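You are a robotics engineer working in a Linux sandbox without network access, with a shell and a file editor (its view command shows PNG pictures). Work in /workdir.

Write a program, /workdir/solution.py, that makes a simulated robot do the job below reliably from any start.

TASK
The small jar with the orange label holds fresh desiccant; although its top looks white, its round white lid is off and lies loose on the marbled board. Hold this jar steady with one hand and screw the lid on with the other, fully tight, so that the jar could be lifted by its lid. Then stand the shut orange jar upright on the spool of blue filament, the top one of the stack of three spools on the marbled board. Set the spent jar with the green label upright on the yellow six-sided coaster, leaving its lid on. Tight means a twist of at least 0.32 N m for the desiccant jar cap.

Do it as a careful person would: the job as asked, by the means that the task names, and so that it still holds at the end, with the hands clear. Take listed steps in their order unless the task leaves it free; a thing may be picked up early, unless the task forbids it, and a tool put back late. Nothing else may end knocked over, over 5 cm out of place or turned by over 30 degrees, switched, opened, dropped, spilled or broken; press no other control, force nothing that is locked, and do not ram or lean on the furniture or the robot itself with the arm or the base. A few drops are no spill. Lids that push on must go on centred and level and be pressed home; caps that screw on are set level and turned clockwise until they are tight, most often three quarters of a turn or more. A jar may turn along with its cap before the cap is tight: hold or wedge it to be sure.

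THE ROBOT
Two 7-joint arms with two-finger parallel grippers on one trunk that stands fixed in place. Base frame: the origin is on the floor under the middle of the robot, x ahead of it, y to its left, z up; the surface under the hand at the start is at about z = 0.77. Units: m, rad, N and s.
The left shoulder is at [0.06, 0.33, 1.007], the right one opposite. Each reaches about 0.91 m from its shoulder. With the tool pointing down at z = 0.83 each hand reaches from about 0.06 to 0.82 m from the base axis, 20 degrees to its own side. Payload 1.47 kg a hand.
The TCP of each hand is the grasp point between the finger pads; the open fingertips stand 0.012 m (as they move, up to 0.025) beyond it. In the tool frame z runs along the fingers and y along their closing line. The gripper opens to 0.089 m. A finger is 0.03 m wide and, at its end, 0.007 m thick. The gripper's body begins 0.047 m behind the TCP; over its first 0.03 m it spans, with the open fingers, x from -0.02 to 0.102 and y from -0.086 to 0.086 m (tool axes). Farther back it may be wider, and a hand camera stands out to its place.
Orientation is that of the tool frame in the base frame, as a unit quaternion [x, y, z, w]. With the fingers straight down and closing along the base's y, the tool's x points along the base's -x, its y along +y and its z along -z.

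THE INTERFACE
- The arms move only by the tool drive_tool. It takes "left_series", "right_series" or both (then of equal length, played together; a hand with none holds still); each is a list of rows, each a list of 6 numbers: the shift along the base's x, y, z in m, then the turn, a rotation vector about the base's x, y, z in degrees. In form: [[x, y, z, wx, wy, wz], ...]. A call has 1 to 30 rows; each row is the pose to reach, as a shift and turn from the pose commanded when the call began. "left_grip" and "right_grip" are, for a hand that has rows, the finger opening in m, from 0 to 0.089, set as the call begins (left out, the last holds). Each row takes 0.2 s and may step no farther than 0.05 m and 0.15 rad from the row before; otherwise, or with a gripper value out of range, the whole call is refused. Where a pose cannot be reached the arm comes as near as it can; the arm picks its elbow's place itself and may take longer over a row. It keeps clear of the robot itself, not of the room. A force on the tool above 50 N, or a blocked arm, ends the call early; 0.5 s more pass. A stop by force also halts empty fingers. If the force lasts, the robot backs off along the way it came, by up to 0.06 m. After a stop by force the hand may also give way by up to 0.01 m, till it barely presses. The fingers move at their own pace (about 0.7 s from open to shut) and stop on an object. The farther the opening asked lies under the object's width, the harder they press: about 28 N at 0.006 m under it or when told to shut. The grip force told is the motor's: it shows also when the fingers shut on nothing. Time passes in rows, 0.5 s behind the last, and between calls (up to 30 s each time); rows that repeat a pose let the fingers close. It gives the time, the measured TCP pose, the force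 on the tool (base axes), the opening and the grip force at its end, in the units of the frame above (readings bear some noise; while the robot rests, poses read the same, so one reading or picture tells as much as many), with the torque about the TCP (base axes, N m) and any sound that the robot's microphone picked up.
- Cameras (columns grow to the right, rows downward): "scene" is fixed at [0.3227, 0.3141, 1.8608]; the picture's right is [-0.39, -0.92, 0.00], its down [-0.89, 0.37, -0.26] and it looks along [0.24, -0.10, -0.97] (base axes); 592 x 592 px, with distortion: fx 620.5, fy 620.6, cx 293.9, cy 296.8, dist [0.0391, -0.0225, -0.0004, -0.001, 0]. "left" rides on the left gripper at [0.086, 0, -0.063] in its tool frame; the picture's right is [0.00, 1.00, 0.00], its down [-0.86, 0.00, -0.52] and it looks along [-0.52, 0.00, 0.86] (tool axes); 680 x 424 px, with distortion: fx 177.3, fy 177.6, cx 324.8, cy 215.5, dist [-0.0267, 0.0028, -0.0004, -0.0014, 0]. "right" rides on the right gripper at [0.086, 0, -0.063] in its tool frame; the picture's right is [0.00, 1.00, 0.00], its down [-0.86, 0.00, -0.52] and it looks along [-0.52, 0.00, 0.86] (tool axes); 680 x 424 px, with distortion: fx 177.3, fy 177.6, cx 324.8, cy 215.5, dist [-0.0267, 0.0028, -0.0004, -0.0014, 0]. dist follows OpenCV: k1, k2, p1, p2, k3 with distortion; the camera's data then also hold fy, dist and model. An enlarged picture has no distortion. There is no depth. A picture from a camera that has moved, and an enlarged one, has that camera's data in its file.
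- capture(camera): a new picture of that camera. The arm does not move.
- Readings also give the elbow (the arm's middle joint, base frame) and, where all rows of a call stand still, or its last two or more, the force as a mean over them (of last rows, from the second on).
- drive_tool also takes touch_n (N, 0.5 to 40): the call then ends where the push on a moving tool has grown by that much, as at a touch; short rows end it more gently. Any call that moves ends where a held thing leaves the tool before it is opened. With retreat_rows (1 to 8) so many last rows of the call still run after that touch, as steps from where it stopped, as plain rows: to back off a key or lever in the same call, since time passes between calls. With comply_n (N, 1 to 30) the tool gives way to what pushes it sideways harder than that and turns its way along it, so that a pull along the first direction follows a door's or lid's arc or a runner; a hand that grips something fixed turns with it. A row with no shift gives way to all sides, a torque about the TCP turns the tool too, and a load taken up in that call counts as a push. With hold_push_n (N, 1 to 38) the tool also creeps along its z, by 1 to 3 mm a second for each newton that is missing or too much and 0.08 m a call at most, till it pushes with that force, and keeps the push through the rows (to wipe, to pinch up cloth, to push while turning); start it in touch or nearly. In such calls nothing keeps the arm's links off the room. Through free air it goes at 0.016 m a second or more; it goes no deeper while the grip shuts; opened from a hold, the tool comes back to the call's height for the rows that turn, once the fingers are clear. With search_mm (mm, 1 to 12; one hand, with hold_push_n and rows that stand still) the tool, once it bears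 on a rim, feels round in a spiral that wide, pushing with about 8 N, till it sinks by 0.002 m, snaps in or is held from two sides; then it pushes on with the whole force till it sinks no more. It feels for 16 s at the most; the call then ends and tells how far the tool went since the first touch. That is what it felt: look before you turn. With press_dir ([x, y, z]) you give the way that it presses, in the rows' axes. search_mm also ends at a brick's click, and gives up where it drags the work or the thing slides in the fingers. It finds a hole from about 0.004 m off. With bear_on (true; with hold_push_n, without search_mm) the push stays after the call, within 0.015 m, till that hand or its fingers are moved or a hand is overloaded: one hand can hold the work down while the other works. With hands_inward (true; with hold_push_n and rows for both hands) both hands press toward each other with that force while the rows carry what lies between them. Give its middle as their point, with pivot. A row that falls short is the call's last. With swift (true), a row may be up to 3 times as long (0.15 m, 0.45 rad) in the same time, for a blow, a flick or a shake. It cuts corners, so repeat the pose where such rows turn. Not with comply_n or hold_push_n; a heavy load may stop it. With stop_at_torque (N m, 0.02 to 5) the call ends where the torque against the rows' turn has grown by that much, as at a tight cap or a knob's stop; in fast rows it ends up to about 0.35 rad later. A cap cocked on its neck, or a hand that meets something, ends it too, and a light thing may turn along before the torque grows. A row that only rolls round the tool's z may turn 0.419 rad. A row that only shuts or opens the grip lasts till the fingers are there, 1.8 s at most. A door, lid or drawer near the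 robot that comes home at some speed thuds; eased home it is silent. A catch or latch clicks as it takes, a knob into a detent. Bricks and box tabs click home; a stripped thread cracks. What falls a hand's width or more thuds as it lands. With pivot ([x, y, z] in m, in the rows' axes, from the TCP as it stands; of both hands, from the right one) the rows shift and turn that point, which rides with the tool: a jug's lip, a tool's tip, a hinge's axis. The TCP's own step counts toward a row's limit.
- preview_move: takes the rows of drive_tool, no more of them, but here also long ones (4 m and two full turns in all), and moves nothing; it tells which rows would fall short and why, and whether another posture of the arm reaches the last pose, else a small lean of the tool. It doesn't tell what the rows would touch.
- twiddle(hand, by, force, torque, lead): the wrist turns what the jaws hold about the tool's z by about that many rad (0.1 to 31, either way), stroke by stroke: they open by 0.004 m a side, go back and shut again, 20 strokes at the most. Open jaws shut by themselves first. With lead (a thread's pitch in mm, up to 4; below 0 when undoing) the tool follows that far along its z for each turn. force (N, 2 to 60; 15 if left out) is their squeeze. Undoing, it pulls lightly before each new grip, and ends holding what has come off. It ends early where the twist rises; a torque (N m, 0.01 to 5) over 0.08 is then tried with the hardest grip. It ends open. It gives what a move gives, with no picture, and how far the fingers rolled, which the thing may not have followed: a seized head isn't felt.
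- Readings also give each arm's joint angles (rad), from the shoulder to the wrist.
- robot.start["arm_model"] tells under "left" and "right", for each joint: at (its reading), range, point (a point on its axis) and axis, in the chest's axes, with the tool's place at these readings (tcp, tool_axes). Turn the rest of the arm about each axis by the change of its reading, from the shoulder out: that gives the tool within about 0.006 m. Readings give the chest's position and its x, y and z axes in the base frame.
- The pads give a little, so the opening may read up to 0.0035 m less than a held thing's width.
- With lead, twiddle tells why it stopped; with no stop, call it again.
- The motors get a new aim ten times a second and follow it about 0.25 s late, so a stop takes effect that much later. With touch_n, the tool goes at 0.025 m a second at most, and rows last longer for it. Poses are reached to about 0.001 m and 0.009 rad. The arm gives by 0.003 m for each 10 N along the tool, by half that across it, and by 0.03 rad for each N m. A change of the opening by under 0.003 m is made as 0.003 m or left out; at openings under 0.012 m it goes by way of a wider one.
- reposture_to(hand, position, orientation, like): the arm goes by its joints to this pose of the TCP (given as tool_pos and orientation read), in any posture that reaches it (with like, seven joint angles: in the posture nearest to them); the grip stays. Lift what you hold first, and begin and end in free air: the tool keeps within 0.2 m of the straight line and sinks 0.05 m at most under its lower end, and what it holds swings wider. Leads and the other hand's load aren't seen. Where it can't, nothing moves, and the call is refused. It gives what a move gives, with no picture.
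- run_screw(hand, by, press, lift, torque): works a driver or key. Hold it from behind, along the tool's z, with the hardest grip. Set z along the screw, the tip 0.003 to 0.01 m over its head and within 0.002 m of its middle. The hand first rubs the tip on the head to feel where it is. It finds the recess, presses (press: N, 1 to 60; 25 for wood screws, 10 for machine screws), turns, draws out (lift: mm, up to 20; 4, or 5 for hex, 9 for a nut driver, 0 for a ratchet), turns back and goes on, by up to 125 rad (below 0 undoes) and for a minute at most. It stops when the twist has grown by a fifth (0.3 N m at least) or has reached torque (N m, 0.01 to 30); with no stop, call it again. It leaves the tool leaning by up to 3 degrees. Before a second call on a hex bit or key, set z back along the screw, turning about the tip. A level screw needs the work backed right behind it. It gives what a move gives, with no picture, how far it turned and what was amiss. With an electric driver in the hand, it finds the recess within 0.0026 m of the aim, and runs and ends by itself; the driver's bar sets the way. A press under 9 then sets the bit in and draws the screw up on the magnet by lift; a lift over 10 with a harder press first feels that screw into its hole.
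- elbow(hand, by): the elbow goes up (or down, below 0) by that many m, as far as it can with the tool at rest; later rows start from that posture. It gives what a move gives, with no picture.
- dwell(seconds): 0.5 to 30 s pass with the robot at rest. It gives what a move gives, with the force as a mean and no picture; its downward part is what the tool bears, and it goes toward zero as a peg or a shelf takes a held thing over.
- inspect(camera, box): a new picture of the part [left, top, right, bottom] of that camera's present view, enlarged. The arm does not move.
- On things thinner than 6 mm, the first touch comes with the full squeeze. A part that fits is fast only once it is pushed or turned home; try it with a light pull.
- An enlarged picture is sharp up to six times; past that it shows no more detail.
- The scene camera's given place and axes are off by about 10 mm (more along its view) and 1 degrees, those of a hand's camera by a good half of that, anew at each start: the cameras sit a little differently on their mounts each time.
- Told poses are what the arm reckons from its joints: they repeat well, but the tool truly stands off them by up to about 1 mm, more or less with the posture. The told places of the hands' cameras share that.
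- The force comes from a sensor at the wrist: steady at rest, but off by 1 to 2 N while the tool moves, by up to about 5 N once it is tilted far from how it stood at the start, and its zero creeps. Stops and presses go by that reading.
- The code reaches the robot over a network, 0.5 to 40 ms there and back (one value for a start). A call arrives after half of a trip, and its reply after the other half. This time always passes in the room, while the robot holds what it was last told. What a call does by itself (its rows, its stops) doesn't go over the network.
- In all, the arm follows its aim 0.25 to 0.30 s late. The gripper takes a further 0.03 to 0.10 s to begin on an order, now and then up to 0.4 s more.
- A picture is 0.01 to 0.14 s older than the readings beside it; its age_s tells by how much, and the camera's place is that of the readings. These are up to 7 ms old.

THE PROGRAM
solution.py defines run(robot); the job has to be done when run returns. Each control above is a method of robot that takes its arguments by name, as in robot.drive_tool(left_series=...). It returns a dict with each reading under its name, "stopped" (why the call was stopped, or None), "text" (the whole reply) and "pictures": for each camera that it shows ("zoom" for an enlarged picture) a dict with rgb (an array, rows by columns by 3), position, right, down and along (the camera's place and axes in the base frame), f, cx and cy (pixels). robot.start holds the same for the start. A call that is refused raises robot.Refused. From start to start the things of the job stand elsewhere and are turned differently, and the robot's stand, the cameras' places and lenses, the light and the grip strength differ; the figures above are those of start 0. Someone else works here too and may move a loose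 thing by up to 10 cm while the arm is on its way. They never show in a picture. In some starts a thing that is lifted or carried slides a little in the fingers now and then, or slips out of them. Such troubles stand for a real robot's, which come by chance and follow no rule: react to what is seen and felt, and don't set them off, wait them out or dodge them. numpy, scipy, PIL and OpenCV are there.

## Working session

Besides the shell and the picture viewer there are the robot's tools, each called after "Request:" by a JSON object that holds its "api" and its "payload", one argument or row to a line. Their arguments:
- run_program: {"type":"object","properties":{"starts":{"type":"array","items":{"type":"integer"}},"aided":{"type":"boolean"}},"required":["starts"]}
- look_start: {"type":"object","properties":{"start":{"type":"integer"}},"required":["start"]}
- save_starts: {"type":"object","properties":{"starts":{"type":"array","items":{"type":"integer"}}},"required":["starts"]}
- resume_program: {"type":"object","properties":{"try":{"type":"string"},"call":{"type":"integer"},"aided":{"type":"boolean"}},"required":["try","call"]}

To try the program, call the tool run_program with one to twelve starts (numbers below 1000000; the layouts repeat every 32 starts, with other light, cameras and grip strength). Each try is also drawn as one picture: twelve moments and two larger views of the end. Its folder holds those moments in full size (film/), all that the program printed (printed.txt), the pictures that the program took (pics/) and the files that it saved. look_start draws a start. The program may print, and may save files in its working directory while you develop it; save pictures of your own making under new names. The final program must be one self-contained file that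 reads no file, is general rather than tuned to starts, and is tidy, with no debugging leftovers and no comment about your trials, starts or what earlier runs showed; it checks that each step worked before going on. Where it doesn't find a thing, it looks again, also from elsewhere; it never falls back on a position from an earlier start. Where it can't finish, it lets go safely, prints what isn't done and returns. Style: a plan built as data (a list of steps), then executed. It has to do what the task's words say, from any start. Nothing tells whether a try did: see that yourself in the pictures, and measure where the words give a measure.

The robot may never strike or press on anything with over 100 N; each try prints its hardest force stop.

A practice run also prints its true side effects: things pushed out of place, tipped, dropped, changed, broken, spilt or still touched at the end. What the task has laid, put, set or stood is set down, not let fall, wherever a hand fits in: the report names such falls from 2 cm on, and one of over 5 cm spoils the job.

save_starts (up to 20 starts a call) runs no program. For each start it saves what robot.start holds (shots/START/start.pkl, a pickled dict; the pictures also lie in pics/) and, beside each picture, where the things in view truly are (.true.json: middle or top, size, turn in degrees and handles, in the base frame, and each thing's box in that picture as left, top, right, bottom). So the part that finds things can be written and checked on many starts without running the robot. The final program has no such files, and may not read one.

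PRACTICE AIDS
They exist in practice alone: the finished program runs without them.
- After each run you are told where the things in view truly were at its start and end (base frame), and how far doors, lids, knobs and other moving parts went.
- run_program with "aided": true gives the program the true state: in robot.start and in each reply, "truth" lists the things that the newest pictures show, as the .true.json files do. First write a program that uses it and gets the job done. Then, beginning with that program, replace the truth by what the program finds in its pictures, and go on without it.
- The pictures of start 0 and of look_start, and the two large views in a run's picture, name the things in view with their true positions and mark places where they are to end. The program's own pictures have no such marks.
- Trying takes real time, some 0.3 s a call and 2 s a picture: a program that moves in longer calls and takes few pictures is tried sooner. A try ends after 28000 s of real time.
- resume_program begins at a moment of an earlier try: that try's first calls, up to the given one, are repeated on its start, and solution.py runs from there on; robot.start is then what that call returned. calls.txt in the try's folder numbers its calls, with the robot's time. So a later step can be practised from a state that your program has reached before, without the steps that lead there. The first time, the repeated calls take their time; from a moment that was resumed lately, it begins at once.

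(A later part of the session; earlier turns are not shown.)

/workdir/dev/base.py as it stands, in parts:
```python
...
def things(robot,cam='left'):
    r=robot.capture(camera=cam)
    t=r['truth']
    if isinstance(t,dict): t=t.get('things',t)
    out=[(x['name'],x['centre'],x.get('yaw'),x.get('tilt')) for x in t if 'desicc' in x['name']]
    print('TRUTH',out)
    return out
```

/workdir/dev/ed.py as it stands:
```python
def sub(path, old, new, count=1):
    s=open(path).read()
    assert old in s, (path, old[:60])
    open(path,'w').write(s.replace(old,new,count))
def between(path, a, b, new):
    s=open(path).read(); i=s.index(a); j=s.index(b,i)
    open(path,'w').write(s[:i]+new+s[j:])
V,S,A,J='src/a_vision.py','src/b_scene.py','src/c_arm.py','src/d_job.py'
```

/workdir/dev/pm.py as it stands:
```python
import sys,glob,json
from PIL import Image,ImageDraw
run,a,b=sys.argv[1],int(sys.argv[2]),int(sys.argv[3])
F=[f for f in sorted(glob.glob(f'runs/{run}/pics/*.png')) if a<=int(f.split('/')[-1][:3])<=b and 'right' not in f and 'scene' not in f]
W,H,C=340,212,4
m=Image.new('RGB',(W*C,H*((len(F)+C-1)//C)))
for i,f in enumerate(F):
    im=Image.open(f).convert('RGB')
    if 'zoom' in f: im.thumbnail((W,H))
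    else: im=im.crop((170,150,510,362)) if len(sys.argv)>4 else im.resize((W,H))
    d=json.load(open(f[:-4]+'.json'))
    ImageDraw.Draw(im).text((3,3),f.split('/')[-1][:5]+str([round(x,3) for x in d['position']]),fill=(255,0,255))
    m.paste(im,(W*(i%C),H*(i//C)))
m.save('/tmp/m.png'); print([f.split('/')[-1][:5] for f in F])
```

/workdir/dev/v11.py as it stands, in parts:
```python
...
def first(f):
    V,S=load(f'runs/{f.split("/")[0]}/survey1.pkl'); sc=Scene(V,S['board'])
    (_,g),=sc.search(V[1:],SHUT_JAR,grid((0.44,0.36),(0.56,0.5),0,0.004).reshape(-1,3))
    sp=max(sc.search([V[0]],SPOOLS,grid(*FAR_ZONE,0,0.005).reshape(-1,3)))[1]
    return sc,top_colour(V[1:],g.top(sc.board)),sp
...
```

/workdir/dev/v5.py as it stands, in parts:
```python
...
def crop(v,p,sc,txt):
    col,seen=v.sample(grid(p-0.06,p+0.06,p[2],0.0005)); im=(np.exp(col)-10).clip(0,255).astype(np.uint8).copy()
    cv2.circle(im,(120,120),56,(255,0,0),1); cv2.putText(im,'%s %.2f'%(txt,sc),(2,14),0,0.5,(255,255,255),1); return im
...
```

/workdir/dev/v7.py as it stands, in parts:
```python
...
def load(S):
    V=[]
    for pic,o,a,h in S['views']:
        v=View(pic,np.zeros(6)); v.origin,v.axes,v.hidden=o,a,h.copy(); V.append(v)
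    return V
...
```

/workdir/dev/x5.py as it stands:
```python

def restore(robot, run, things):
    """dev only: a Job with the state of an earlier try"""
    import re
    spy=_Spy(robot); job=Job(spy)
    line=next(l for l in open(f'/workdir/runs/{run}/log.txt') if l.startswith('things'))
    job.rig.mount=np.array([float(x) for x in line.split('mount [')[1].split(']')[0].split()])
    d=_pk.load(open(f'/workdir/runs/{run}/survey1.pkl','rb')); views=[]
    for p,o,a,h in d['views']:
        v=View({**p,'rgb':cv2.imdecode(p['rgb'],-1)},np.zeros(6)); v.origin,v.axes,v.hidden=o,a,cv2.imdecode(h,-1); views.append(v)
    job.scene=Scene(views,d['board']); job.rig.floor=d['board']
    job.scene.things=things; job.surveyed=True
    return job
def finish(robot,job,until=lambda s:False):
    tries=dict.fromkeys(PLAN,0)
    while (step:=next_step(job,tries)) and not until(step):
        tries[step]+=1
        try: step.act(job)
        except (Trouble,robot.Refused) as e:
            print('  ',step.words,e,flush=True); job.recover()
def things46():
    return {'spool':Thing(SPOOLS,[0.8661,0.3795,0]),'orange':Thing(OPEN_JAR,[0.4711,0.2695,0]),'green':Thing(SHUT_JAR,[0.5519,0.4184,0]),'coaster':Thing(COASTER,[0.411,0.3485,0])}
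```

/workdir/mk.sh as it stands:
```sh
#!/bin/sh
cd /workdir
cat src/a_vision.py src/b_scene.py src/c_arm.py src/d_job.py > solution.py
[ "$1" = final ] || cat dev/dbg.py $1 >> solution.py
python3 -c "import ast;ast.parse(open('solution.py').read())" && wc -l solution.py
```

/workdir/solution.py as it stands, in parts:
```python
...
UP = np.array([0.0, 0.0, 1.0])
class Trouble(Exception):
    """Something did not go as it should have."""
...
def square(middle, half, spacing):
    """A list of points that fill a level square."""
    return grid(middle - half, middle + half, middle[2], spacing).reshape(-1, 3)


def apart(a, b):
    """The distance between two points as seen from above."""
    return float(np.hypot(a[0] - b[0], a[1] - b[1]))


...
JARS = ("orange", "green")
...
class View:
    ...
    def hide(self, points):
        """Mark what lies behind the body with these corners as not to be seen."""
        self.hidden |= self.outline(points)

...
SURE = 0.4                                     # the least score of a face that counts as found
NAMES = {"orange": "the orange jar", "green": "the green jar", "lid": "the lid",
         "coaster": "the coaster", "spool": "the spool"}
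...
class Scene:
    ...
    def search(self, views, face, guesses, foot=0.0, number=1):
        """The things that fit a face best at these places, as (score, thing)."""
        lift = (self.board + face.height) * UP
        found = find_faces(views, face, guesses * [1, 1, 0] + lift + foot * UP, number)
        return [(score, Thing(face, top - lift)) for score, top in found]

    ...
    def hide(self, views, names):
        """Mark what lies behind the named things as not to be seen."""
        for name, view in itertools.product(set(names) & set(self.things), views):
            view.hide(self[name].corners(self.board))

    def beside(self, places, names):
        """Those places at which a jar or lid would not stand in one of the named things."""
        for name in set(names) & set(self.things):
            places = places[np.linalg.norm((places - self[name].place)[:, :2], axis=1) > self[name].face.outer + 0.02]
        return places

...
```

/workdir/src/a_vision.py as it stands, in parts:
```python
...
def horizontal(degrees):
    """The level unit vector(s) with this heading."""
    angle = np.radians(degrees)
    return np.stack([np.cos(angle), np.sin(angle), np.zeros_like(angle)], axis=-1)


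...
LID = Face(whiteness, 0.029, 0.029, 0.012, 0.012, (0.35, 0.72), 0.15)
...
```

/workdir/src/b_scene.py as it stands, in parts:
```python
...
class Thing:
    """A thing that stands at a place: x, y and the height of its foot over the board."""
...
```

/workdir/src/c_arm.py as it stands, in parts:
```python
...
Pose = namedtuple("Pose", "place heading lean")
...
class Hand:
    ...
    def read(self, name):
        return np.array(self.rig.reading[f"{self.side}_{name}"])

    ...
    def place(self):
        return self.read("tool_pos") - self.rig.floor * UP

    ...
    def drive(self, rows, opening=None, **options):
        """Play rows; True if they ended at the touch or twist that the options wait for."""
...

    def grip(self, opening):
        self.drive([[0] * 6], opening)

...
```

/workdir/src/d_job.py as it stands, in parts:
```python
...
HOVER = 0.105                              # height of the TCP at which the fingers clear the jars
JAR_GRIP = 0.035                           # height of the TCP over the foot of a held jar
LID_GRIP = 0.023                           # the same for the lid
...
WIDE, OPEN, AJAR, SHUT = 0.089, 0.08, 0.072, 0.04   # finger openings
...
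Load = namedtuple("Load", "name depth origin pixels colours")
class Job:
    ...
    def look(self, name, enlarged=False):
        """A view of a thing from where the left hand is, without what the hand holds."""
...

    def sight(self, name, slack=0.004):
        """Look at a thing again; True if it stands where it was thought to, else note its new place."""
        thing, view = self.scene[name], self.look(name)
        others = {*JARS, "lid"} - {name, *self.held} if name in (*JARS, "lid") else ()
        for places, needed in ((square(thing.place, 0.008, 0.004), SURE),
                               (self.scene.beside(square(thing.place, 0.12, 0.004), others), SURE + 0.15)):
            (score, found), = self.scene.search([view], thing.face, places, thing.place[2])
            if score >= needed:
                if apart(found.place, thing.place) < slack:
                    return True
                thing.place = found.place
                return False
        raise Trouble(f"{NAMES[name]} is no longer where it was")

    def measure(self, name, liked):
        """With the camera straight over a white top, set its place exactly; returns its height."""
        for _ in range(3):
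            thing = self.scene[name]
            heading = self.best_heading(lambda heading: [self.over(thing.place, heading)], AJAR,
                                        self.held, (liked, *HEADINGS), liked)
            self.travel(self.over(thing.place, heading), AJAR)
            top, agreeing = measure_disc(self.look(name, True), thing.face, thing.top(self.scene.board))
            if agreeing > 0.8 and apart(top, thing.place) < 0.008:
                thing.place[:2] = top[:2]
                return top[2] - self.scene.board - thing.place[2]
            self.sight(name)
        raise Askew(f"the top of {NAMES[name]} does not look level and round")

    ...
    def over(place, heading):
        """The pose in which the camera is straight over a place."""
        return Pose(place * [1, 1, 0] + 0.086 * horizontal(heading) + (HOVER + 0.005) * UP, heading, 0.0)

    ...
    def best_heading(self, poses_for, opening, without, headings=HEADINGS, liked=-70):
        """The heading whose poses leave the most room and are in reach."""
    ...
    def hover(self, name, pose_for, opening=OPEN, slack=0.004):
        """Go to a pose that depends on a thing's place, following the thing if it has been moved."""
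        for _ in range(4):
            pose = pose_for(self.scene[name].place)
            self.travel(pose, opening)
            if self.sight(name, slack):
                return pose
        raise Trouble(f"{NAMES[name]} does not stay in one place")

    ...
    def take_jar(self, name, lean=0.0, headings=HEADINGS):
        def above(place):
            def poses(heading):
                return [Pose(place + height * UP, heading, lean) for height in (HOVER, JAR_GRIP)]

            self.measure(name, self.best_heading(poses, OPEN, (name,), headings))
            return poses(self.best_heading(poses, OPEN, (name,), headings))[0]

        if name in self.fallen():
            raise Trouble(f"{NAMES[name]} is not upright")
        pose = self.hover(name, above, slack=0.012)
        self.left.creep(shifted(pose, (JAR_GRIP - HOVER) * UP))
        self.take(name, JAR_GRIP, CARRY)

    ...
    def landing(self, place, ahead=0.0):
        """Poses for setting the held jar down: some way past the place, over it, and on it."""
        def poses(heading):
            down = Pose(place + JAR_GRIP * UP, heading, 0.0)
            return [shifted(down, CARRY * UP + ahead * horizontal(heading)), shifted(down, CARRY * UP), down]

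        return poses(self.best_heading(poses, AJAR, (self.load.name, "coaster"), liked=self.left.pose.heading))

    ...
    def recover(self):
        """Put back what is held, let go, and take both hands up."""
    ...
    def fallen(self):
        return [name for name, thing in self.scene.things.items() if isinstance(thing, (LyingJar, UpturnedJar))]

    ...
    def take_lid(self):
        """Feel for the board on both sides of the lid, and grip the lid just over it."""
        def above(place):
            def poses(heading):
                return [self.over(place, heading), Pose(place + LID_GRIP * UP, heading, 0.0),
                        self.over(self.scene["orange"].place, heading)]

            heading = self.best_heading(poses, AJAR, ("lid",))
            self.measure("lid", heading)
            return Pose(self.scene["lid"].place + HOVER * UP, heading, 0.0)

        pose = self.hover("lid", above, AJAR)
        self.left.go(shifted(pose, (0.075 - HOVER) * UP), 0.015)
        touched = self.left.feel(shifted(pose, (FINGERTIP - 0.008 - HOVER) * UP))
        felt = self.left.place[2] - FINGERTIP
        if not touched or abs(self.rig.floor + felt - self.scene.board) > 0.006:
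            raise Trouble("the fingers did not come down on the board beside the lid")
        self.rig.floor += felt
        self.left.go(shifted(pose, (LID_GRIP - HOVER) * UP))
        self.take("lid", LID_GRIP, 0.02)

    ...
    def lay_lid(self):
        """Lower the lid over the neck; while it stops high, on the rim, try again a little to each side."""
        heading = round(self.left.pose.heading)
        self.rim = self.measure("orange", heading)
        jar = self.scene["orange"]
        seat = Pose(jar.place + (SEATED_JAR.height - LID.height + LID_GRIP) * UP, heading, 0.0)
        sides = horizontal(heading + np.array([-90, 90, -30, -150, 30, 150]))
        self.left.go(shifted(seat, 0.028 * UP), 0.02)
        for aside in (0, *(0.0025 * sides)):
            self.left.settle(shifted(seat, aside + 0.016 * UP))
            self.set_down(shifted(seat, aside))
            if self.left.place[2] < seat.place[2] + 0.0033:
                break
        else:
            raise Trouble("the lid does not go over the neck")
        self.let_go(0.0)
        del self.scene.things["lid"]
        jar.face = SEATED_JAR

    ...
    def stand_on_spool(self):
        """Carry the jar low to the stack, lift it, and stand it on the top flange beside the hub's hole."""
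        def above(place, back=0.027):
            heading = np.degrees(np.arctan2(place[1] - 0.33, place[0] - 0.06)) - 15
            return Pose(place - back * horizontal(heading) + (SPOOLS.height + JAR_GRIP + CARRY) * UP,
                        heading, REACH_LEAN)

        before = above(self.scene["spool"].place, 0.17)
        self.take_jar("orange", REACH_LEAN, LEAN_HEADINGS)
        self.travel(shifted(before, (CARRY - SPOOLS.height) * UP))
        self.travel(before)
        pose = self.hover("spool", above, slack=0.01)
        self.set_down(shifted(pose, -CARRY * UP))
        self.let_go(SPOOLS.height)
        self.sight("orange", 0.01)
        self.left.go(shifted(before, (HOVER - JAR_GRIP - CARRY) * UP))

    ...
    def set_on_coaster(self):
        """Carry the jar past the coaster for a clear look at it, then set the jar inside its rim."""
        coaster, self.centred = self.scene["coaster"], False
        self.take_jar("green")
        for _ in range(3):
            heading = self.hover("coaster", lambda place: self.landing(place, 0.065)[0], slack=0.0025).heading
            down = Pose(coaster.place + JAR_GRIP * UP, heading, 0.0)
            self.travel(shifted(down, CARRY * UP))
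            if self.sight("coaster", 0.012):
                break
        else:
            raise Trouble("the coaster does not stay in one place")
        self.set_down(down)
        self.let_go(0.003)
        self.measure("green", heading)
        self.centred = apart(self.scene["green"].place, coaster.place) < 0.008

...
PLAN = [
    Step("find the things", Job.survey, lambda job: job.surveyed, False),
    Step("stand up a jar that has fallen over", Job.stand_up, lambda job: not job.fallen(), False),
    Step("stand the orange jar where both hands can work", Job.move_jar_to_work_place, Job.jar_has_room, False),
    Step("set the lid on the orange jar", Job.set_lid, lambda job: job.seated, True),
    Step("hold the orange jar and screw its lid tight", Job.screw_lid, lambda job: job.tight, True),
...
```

```bash
cd /workdir; cat > /tmp/e.py <<'EOF'
exec(open('dev/ed.py').read())
sub(A,'''    def grip(self, opening):''','''    def press(self, force):
        """Push along the fingers with a steady force for a moment."""
        self.drive([[0] * 6] * 10, hold_push_n=force)

    def grip(self, opening):''')
sub(J,'''"""Lower the lid over the neck; while it stops high, on the rim, try again a little to each side."""''',
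'''"""Lower the lid over the neck; where it stops high, press lightly, and else try a little aside."""''')
sub(J,'''        sides = horizontal(heading + np.array([-90, 90, -30, -150, 30, 150]))
''','''        high = seat.place[2] + 0.0033
        sides = horizontal(heading + np.array([-90, 90, -30, -150, 30, 150]))
''')
sub(J,'''            if self.left.place[2] < seat.place[2] + 0.0033:
''','''            if self.left.place[2] > high:
                self.left.press(8)
            if self.left.place[2] < high:
''')
EOF
python3 /tmp/e.py; cat > dev/x7.py <<'EOF'

ERR=(0.0,-0.002)
def run(robot):
    job=restore(robot,'020_start46',things46()); job.rig.floor=0.7865
    job.scene.things['lid']=Thing(LID,[0.4417,0.1985,0])
    job.load=Load('lid',LID_GRIP,Pose(np.array([0.4419,0.1979,0.023]),-70.,0.),None,None)
    m=job.measure; first=[1]
    def measure(name,liked):
        r=m(name,liked)
        if first: first.pop(); job.scene['orange'].place+=ERR[0]*horizontal(20.)+ERR[1]*horizontal(-70.)
        return r
    job.measure=measure
    def show(w):
        e=1000*(job.left.place-[0.4711,0.2695,0]); print(w,'c %.1f h %.1f z %.1f'%(e@horizontal(20.),e@horizontal(-70.),e[2]),job.left.read('wrist_force'))
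    sd=job.set_down; pr=job.left.press
    def set_down(p): sd(p); show('touch')
    def press(f): pr(f); show('  press')
    job.set_down=set_down; job.left.press=press
    try: job.lay_lid()
    except Trouble as e: print(e); job.recover()
    finish(robot,job,lambda s:s is PLAN[5]); print('tight',job.tight)
EOF
./mk.sh "dev/x5.py dev/x7.py"
```

```text
1408 solution.py
```

Request:
{"api": "resume_program", "payload": {
  "try": "020_start46",
  "call": 53
}}

```text
start 46: the program ran to its end; ended at 168 s after 92 calls; force stops 0; side effects: none; picture: runs/031_start46/film.png
truly, at the start (base frame, m): desiccant jar middle [0.511, 0.281, 0.815], turned -28.0 degrees; filament spool middle [0.865, 0.382, 0.951], turned -10.0 degrees; desiccant jar middle [0.55, 0.42, 0.815], turned -90.0 degrees; hexagon coaster middle [0.409, 0.349, 0.789], turned -83.0 degrees; first filament printer head middle [0.696, 0.07, 0.945], slid to 0.0 (shut 0.0, open 0.235); memory stick middle [0.573, 0.03, 0.812], turned 90.0 degrees; desiccant jar cap middle [0.44, 0.2, 0.792], turned -90.0 degrees; first filament printer home button middle [0.544, -0.105, 0.821], slid to -0.0 (shut 0.0, open 0.003); first filament printer heat button middle [0.544, -0.131, 0.821], slid to -0.0 (shut 0.0, open 0.003); first filament printer first levelling wheel middle [0.67, 0.035, 0.853], turned to 0.0 degrees (shut -90.0, open 90.0); first filament printer feed tube middle [0.747, -0.025, 0.977]; first filament printer feed button middle [0.544, -0.156, 0.821], slid to -0.0 (shut 0.0, open 0.003); first filament printer gantry middle [0.757, 0.029, 0.962], slid to -0.0004 (shut -0.012, open 0.2); first filament printer extruder lever middle [0.781, 0.065, 1.011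], turned to 0.0 degrees (shut 0.0, open 40.0); first filament printer print button middle [0.544, -0.182, 0.821], slid to -0.0 (shut 0.0, open 0.003); first filament printer middle [0.73, -0.012, 1.098], turned -90.0 degrees
truly, at the end (base frame, m): desiccant jar middle [0.473, 0.269, 0.815], turned -38.0 degrees; filament spool middle [0.865, 0.382, 0.951], turned -10.0 degrees; desiccant jar middle [0.55, 0.42, 0.815], turned -90.0 degrees; hexagon coaster middle [0.409, 0.349, 0.789], turned -83.0 degrees; desiccant jar cap middle [0.473, 0.269, 0.842], turned 6.0 degrees; memory stick middle [0.573, 0.03, 0.812], turned 90.0 degrees; desiccant jar cap middle [0.55, 0.42, 0.842], turned -90.0 degrees; first filament printer first levelling wheel middle [0.67, 0.035, 0.853], turned to 0.0 degrees (shut -90.0, open 90.0); first filament printer head middle [0.696, 0.07, 0.945], slid to 0.0 (shut 0.0, open 0.235); first filament printer wiring loom middle [0.728, 0.223, 0.857]; first filament printer home button middle [0.544, -0.105, 0.821], slid to -0.0 (shut 0.0, open 0.003); first filament printer heat button middle [0.544, -0.131, 0.821], slid to -0.0 (shut 0.0, open 0.003); marbled board middle [0.715, 0.095, 0.778], turned -90.0 degrees; first filament printer feed button middle [0.544, -0.156, 0.821], slid to -0.0 (shut 0.0, open 0.003); first filament printer print button middle [0.544, -0.182, 0.821], slid to -0.0 (shut 0.0, open 0.003); first filament printer stop button middle [0.544, -0.207, 0.821], slid to -0.0 (shut 0.0, open 0.003)
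truly, parts that move: first filament printer head slides from 0 (shut) to 235 (open) mm: 0 at the start, 0 to 0 on the way, 0 at the end; first filament printer home button slides from 0 (shut) to 3 (open) mm: -0 at the start, -0 to -0 on the way, -0 at the end; first filament printer heat button slides from 0 (shut) to 3 (open) mm: -0 at the start, -0 to -0 on the way, -0 at the end; first filament printer first levelling wheel turns from -90 (shut) to 90 (open) degrees: 0 at the start, 0 to 0 on the way, 0 at the end; first filament printer feed button slides from 0 (shut) to 3 (open) mm: -0 at the start, -0 to -0 on the way, -0 at the end; first filament printer gantry slides from -12 (shut) to 200 (open) mm: -0.4 at the start, -0.4 to -0.4 on the way, -0.4 at the end; first filament printer extruder lever turns from 0 (shut) to 40 (open) degrees: 0 at the start, 0 to 0 on the way, 0 at the end; first filament printer print button slides from 0 (shut) to 3 (open) mm: -0 at the start, -0 to -0 on the way, -0 at the end
touch c 0.8 h -2.3 z 81.4 [-0.1  0.   0.6]
  press c 1.2 h -1.6 z 81.2 [-0.4  0.5  7.7]
touch c -1.7 h -2.2 z 81.1 [ 0.3 -0.1  0.5]
  press c -1.5 h -1.8 z 78.4 [-0.6  0.5  7.3]
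touch c -0.7 h 0.5 z 81.9 [0.  0.1 0.1]
  press c 0.4 h 1.9 z 75.4 [-0.2 -1.8  7.2]
the lid is tight after 263 degrees, at 0.50 N m
tight True
```

```bash
cd /workdir; python3 dev/pm.py 027_start48 21 70; sed -n 14,56p runs/027_start48/calls.txt | cut -d' ' -f1,2,4 | tr '\n' ';'
```

```text
['025_l', '026_z', '029_l', '034_l', '035_z', '036_l', '039_l', '040_z', '043_l', '053_l', '056_l', '058_l', '061_l', '063_l', '066_l']
14 23.4 capture;15 25.7 drive_tool;16 25.7 capture;17 35.5 preview_move;18 35.5 preview_move;19 37.5 drive_tool;20 37.5 capture;21 37.5 inspect;22 37.6 preview_move;23 38.9 drive_tool;24 38.9 capture;25 39.0 preview_move;26 39.0 preview_move;27 40.6 drive_tool;28 40.6 capture;29 40.6 inspect;30 40.6 capture;31 40.7 preview_move;32 42.2 drive_tool;33 42.2 capture;34 42.3 inspect;35 42.3 preview_move;36 43.8 drive_tool;37 43.8 capture;38 47.4 drive_tool;39 48.5 drive_tool;40 49.7 drive_tool;41 51.4 drive_tool;42 52.9 drive_tool;43 52.9 preview_move;44 55.6 drive_tool;45 55.7 capture;46 58.8 drive_tool;47 58.8 capture;48 61.9 drive_tool;49 61.9 capture;50 64.1 drive_tool;51 64.1 capture;52 67.8 drive_tool;53 67.8 capture;54 70.2 drive_tool;55 70.2 capture;56 78.3 preview_move;
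```

View /tmp/m.png

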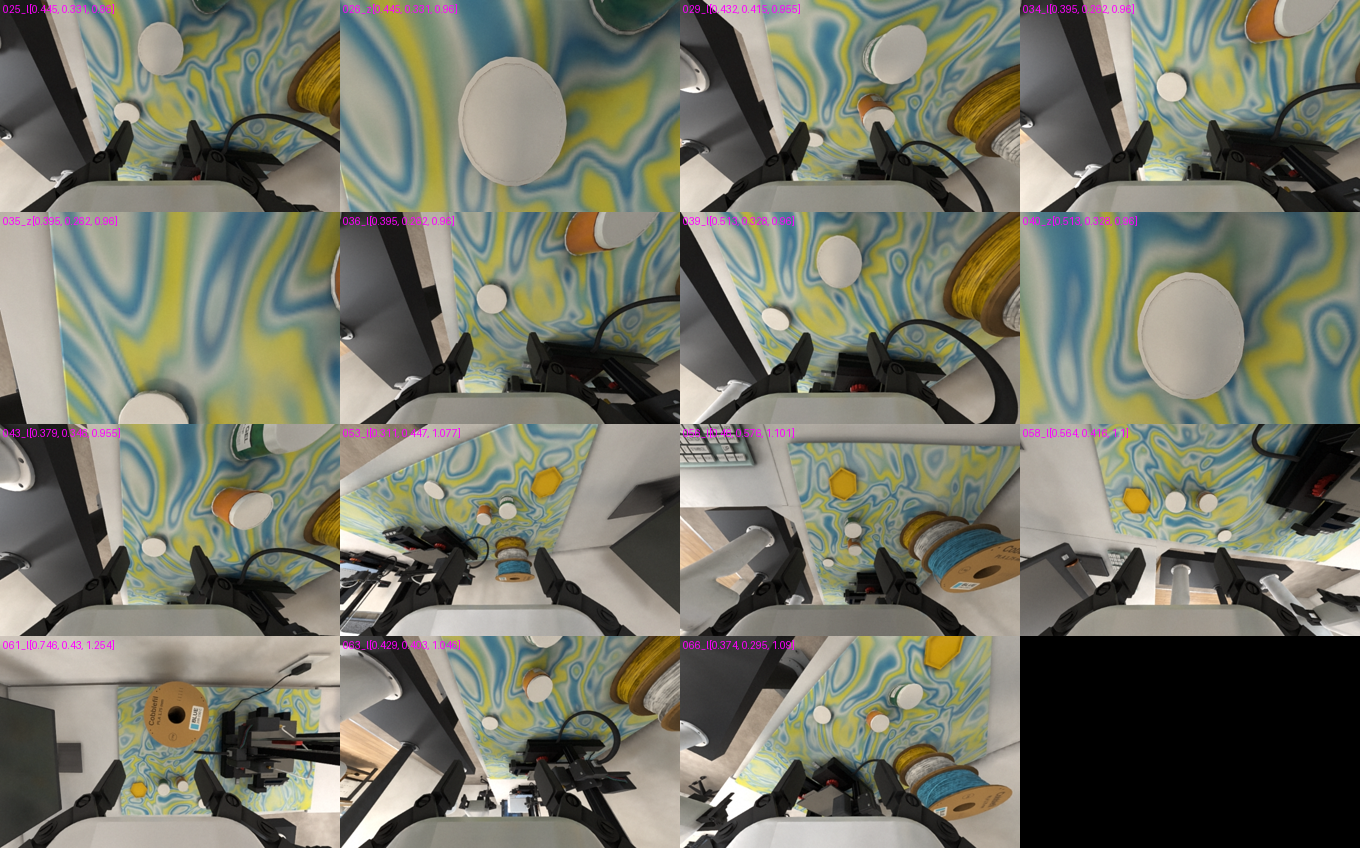

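```bash
cd /workdir; python3 dev/pm.py 027_start56 21 48; cp /tmp/m.png /tmp/m1.png; ls runs/027_start59/pics | grep png | cut -c1-5 | tr '\n' ' '; python3 - <<'EOF'
import glob,json
for f in sorted(glob.glob('/workdir/runs/027_start59/pics/*_left.json')):
    n=int(f.split('/')[-1][:3])
    if 110<n<185: print(n,[round(x,3) for x in json.load(open(f))['position']],end='; ')
EOF
```

```text
['024_l', '025_z', '028_l', '036_l', '038_l', '041_l', '043_l', '046_l', '048_l']
000_l 000_r 000_s 007_l 009_l 012_l 014_l 017_l 019_l 024_l 025_z 027_l 033_l 035_l 039_l 040_l 041_z 045_l 051_l 052_z 056_l 061_l 065_l 112_l 113_z 117_l 118_z 121_l 125_l 127_l 129_l 132_l 143_l 145_l 147_l 149_l 152_l 154_l 159_l 160_z 163_l 167_l 169_l 171_l 173_l 175_l 178_l 179_l 181_l 184_l 189_l 190_z 194_l 197_l 199_l 202_l 203_l 205_l 206_l 209_l 214_l 215_z 219_l 221_l 224_l 226_l 228_l 230_l 112 [0.423, 0.359, 0.956]; 117 [0.423, 0.358, 0.956]; 121 [0.504, 0.426, 0.892]; 125 [0.503, 0.425, 0.823]; 127 [0.503, 0.426, 0.862]; 129 [0.52, 0.505, 0.883]; 132 [0.495, 0.464, 0.902]; 143 [0.313, 0.445, 1.074]; 145 [0.461, 0.574, 1.096]; 147 [0.563, 0.414, 1.096]; 149 [0.747, 0.43, 1.249]; 152 [0.429, 0.4, 1.044]; 154 [0.375, 0.294, 1.087]; 159 [0.421, 0.357, 0.957]; 163 [0.504, 0.425, 0.891]; 167 [0.503, 0.425, 0.822]; 169 [0.503, 0.425, 0.863]; 171 [0.522, 0.504, 0.883]; 173 [0.494, 0.463, 0.902]; 175 [0.495, 0.465, 1.06]; 178 [0.636, 0.446, 1.059]; 179 [0.636, 0.446, 1.059]; 181 [0.636, 0.446, 1.021]; 184 [0.636, 0.447, 1.09]; 
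```

View /tmp/m1.png

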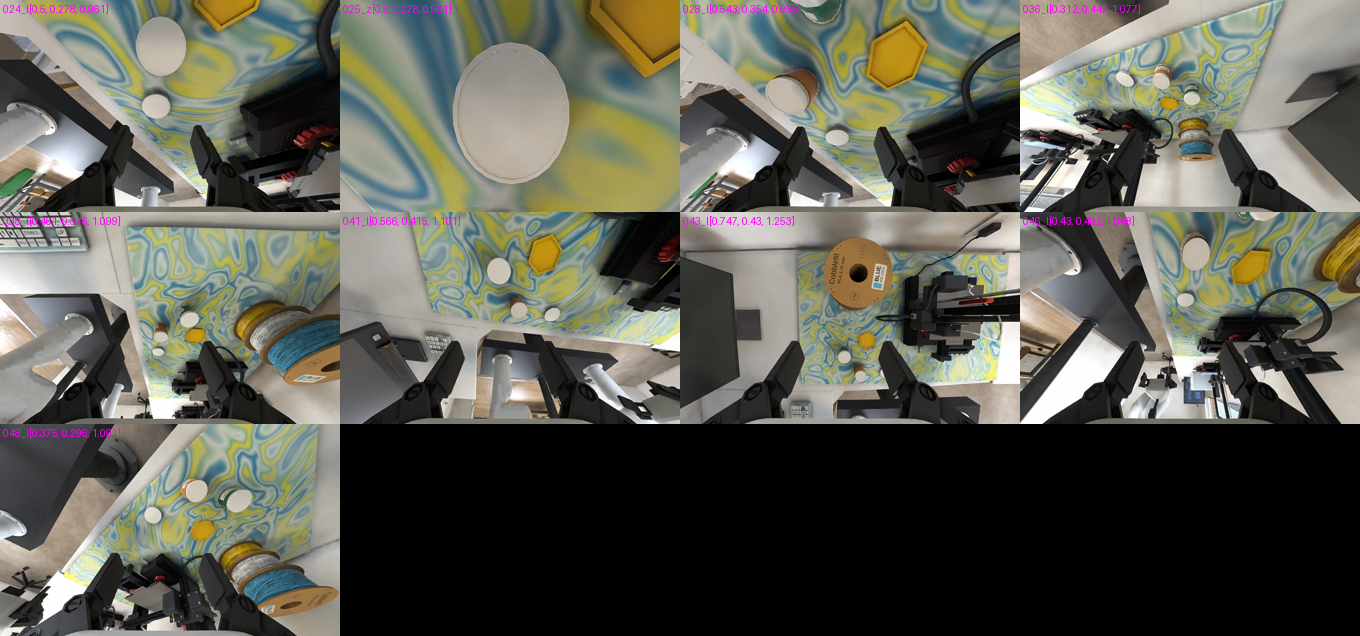

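```bash
cd /workdir; python3 dev/pm.py 027_start59 121 132 crop; cp /tmp/m.png /tmp/m1.png; python3 dev/pm.py 027_start59 163 173 crop; python3 -c "
from PIL import Image
a,b=Image.open('/tmp/m1.png'),Image.open('/tmp/m.png')
m=Image.new('RGB',(1360,424)); m.paste(a.crop((340,0,1360,212)),(0,0)); m.paste(a.crop((0,212,340,424)),(1020,0)); m.paste(b.crop((340,0,1360,212)),(0,212)); m.paste(b.crop((0,212,340,424)),(1020,212)); m.save('/tmp/m2.png')"
```

```text
['121_l', '125_l', '127_l', '129_l', '132_l']
['163_l', '167_l', '169_l', '171_l', '173_l']
```

View /tmp/m2.png

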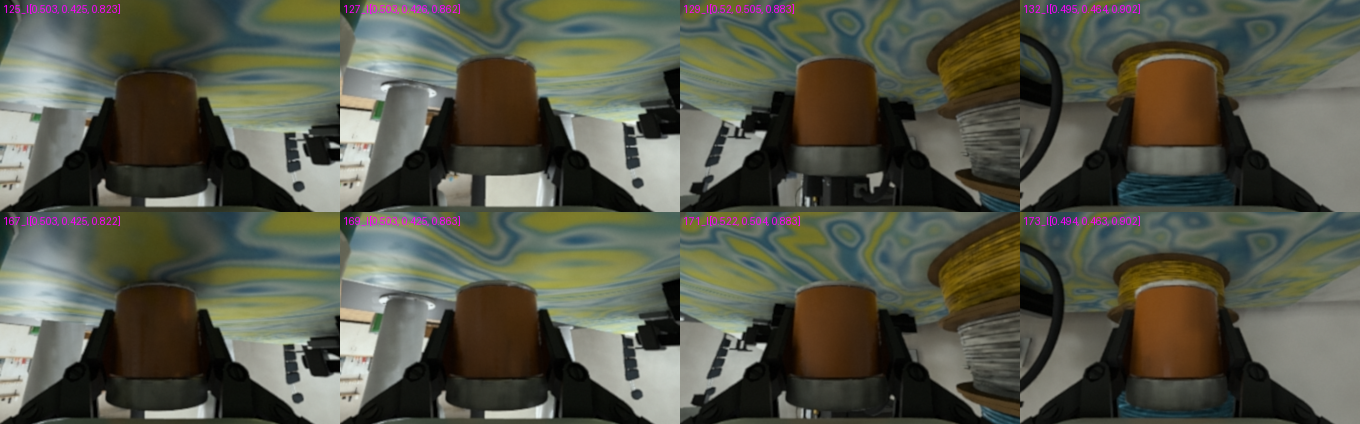

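```bash
cd /workdir; cat > /tmp/e.py <<'EOF'
exec(open('dev/ed.py').read())
between(J,"    def sight(self, name, slack=0.004):","    def measure(self",
'''    def sight(self, name, slack=0.004):
        """Look at a thing again; True if it stands where it was thought to, else note its new place."""
        thing, view = self.scene[name], self.look(name)
        (score, found), = self.scene.search([view], thing.face, square(thing.place, 0.008, 0.004), thing.place[2])
        if score < SURE:
            others = {*JARS, "lid"} - {name, *self.held} if name in (*JARS, "lid") else ()
            self.scene.hide([view], others)
            around = self.scene.beside(square(thing.place, 0.12, 0.004), others)
            (score, found), = self.scene.search([view], thing.face, around, thing.place[2])
            if score < SURE + 0.15:
                raise Trouble(f"{NAMES[name]} is no longer where it was")
        if apart(found.place, thing.place) < slack:
            return True
        thing.place = found.place
        return False

''')
sub(J,"            pose = pose_for(self.scene[name].place)\n","            pose = pose_for(self.scene[name])\n")
between(J,"        def above(place):\n            def poses(heading):\n                return [Pose(place + height * UP","        if name in self.fallen():",
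'''        def above(jar):
            def poses(heading):
                return [Pose(jar.place + height * UP, heading, lean) for height in (HOVER, JAR_GRIP)]

            self.measure(name, self.best_heading(poses, OPEN, (name,), headings))
            return poses(self.best_heading(poses, OPEN, (name,), headings))[0]

''')
between(J,"        def above(place):\n            def poses(heading):\n                return [self.over(place","        pose = self.hover(\"lid\"",
'''        def above(lid):
            def poses(heading):
                return [self.over(lid.place, heading), Pose(lid.place + LID_GRIP * UP, heading, 0.0),
                        self.over(self.scene["orange"].place, heading)]

            self.measure("lid", self.best_heading(poses, AJAR, ("lid",)))
            return Pose(lid.place + HOVER * UP, self.best_heading(poses, AJAR, ("lid",)), 0.0)

''')
sub(J,'''        def above(place, back=0.027):
            heading = np.degrees(np.arctan2(place[1] - 0.33, place[0] - 0.06)) - 15
            return Pose(place - back * horizontal(heading)''','''        def above(spool, back=0.027):
            heading = np.degrees(np.arctan2(spool.place[1] - 0.33, spool.place[0] - 0.06)) - 15
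            return Pose(spool.place - back * horizontal(heading)''')
sub(J,'before = above(self.scene["spool"].place, 0.17)','before = above(self.scene["spool"], 0.17)')
sub(J,'lambda place: self.landing(place, 0.065)[0]','lambda thing: self.landing(thing.place, 0.065)[0]')
EOF
python3 /tmp/e.py; ./mk.sh final; awk 'length>120{print FILENAME":"FNR": "length}' solution.py; diff src_bak_027/d_job.py src/d_job.py
```

```text
1285 solution.py
100,109c100,111
<         others = {*JARS, "lid"} - {name, *self.held} if name in (*JARS, "lid") else ()
<         for places, needed in ((square(thing.place, 0.008, 0.004), SURE),
<                                (self.scene.beside(square(thing.place, 0.12, 0.004), others), SURE + 0.15)):
<             (score, found), = self.scene.search([view], thing.face, places, thing.place[2])
<             if score >= needed:
<                 if apart(found.place, thing.place) < slack:
<                     return True
<                 thing.place = found.place
<                 return False
<         raise Trouble(f"{NAMES[name]} is no longer where it was")
---
>         (score, found), = self.scene.search([view], thing.face, square(thing.place, 0.008, 0.004), thing.place[2])
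>         if score < SURE:
>             others = {*JARS, "lid"} - {name, *self.held} if name in (*JARS, "lid") else ()
>             self.scene.hide([view], others)
>             around = self.scene.beside(square(thing.place, 0.12, 0.004), others)
>             (score, found), = self.scene.search([view], thing.face, around, thing.place[2])
>             if score < SURE + 0.15:
>                 raise Trouble(f"{NAMES[name]} is no longer where it was")
>         if apart(found.place, thing.place) < slack:
>             return True
>         thing.place = found.place
>         return False
185c187
<             pose = pose_for(self.scene[name].place)
---
>             pose = pose_for(self.scene[name])
214c216
<         def above(place):
---
>         def above(jar):
216c218
<                 return [Pose(place + height * UP, heading, lean) for height in (HOVER, JAR_GRIP)]
---
>                 return [Pose(jar.place + height * UP, heading, lean) for height in (HOVER, JAR_GRIP)]
390c392
<         def above(place):
---
>         def above(lid):
392c394
<                 return [self.over(place, heading), Pose(place + LID_GRIP * UP, heading, 0.0),
---
>                 return [self.over(lid.place, heading), Pose(lid.place + LID_GRIP * UP, heading, 0.0),
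395,397c397,398
<             heading = self.best_heading(poses, AJAR, ("lid",))
<             self.measure("lid", heading)
<             return Pose(self.scene["lid"].place + HOVER * UP, heading, 0.0)
---
>             self.measure("lid", self.best_heading(poses, AJAR, ("lid",)))
>             return Pose(lid.place + HOVER * UP, self.best_heading(poses, AJAR, ("lid",)), 0.0)
421c422
<         """Lower the lid over the neck; while it stops high, on the rim, try again a little to each side."""
---
>         """Lower the lid over the neck; where it stops high, press lightly, and else try a little aside."""
425a427
>         high = seat.place[2] + 0.0033
431c433,435
<             if self.left.place[2] < seat.place[2] + 0.0033:
---
>             if self.left.place[2] > high:
>                 self.left.press(8)
>             if self.left.place[2] < high:
533,535c537,539
<         def above(place, back=0.027):
<             heading = np.degrees(np.arctan2(place[1] - 0.33, place[0] - 0.06)) - 15
<             return Pose(place - back * horizontal(heading) + (SPOOLS.height + JAR_GRIP + CARRY) * UP,
---
>         def above(spool, back=0.027):
>             heading = np.degrees(np.arctan2(spool.place[1] - 0.33, spool.place[0] - 0.06)) - 15
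>             return Pose(spool.place - back * horizontal(heading) + (SPOOLS.height + JAR_GRIP + CARRY) * UP,
538c542
<         before = above(self.scene["spool"].place, 0.17)
---
>         before = above(self.scene["spool"], 0.17)
558c562
<             heading = self.hover("coaster", lambda place: self.landing(place, 0.065)[0], slack=0.0025).heading
---
>             heading = self.hover("coaster", lambda thing: self.landing(thing.place, 0.065)[0], slack=0.0025).heading
```

```bash
cd /workdir && ls && wc -l solution.py final_027.py && python3 -c "import ast;ast.parse(open('solution.py').read());print('ok')" && diff final_027.py solution.py | head -150
```

```text
dev
final_027.py
m0.png
m1.png
mk.sh
mm.py
mont.py
pics
runs
shots
show_truth.py
solution.py
src
src_bak_018
src_bak_027
start0
  1285 solution.py
  1277 final_027.py
  2562 total
ok
612a613,616
>     def press(self, force):
>         """Push along the fingers with a steady force for a moment."""
>         self.drive([[0] * 6] * 10, hold_push_n=force)
> 
755,764c759,770
<         others = {*JARS, "lid"} - {name, *self.held} if name in (*JARS, "lid") else ()
<         for places, needed in ((square(thing.place, 0.008, 0.004), SURE),
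<                                (self.scene.beside(square(thing.place, 0.12, 0.004), others), SURE + 0.15)):
<             (score, found), = self.scene.search([view], thing.face, places, thing.place[2])
<             if score >= needed:
<                 if apart(found.place, thing.place) < slack:
<                     return True
<                 thing.place = found.place
<                 return False
<         raise Trouble(f"{NAMES[name]} is no longer where it was")
---
>         (score, found), = self.scene.search([view], thing.face, square(thing.place, 0.008, 0.004), thing.place[2])
>         if score < SURE:
>             others = {*JARS, "lid"} - {name, *self.held} if name in (*JARS, "lid") else ()
>             self.scene.hide([view], others)
>             around = self.scene.beside(square(thing.place, 0.12, 0.004), others)
>             (score, found), = self.scene.search([view], thing.face, around, thing.place[2])
>             if score < SURE + 0.15:
>                 raise Trouble(f"{NAMES[name]} is no longer where it was")
>         if apart(found.place, thing.place) < slack:
>             return True
>         thing.place = found.place
>         return False
840c846
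<             pose = pose_for(self.scene[name].place)
---
>             pose = pose_for(self.scene[name])
869c875
<         def above(place):
---
>         def above(jar):
871c877
<                 return [Pose(place + height * UP, heading, lean) for height in (HOVER, JAR_GRIP)]
---
>                 return [Pose(jar.place + height * UP, heading, lean) for height in (HOVER, JAR_GRIP)]
1045c1051
<         def above(place):
---
>         def above(lid):
1047c1053
<                 return [self.over(place, heading), Pose(place + LID_GRIP * UP, heading, 0.0),
---
>                 return [self.over(lid.place, heading), Pose(lid.place + LID_GRIP * UP, heading, 0.0),
1050,1052c1056,1057
<             heading = self.best_heading(poses, AJAR, ("lid",))
<             self.measure("lid", heading)
<             return Pose(self.scene["lid"].place + HOVER * UP, heading, 0.0)
---
>             self.measure("lid", self.best_heading(poses, AJAR, ("lid",)))
>             return Pose(lid.place + HOVER * UP, self.best_heading(poses, AJAR, ("lid",)), 0.0)
1076c1081
<         """Lower the lid over the neck; while it stops high, on the rim, try again a little to each side."""
---
>         """Lower the lid over the neck; where it stops high, press lightly, and else try a little aside."""
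1080a1086
>         high = seat.place[2] + 0.0033
1086c1092,1094
<             if self.left.place[2] < seat.place[2] + 0.0033:
---
>             if self.left.place[2] > high:
>                 self.left.press(8)
>             if self.left.place[2] < high:
1188,1190c1196,1198
<         def above(place, back=0.027):
<             heading = np.degrees(np.arctan2(place[1] - 0.33, place[0] - 0.06)) - 15
<             return Pose(place - back * horizontal(heading) + (SPOOLS.height + JAR_GRIP + CARRY) * UP,
---
>         def above(spool, back=0.027):
>             heading = np.degrees(np.arctan2(spool.place[1] - 0.33, spool.place[0] - 0.06)) - 15
>             return Pose(spool.place - back * horizontal(heading) + (SPOOLS.height + JAR_GRIP + CARRY) * UP,
1193c1201
<         before = above(self.scene["spool"].place, 0.17)
---
>         before = above(self.scene["spool"], 0.17)
1213c1221
<             heading = self.hover("coaster", lambda place: self.landing(place, 0.065)[0], slack=0.0025).heading
---
>             heading = self.hover("coaster", lambda thing: self.landing(thing.place, 0.065)[0], slack=0.0025).heading
```

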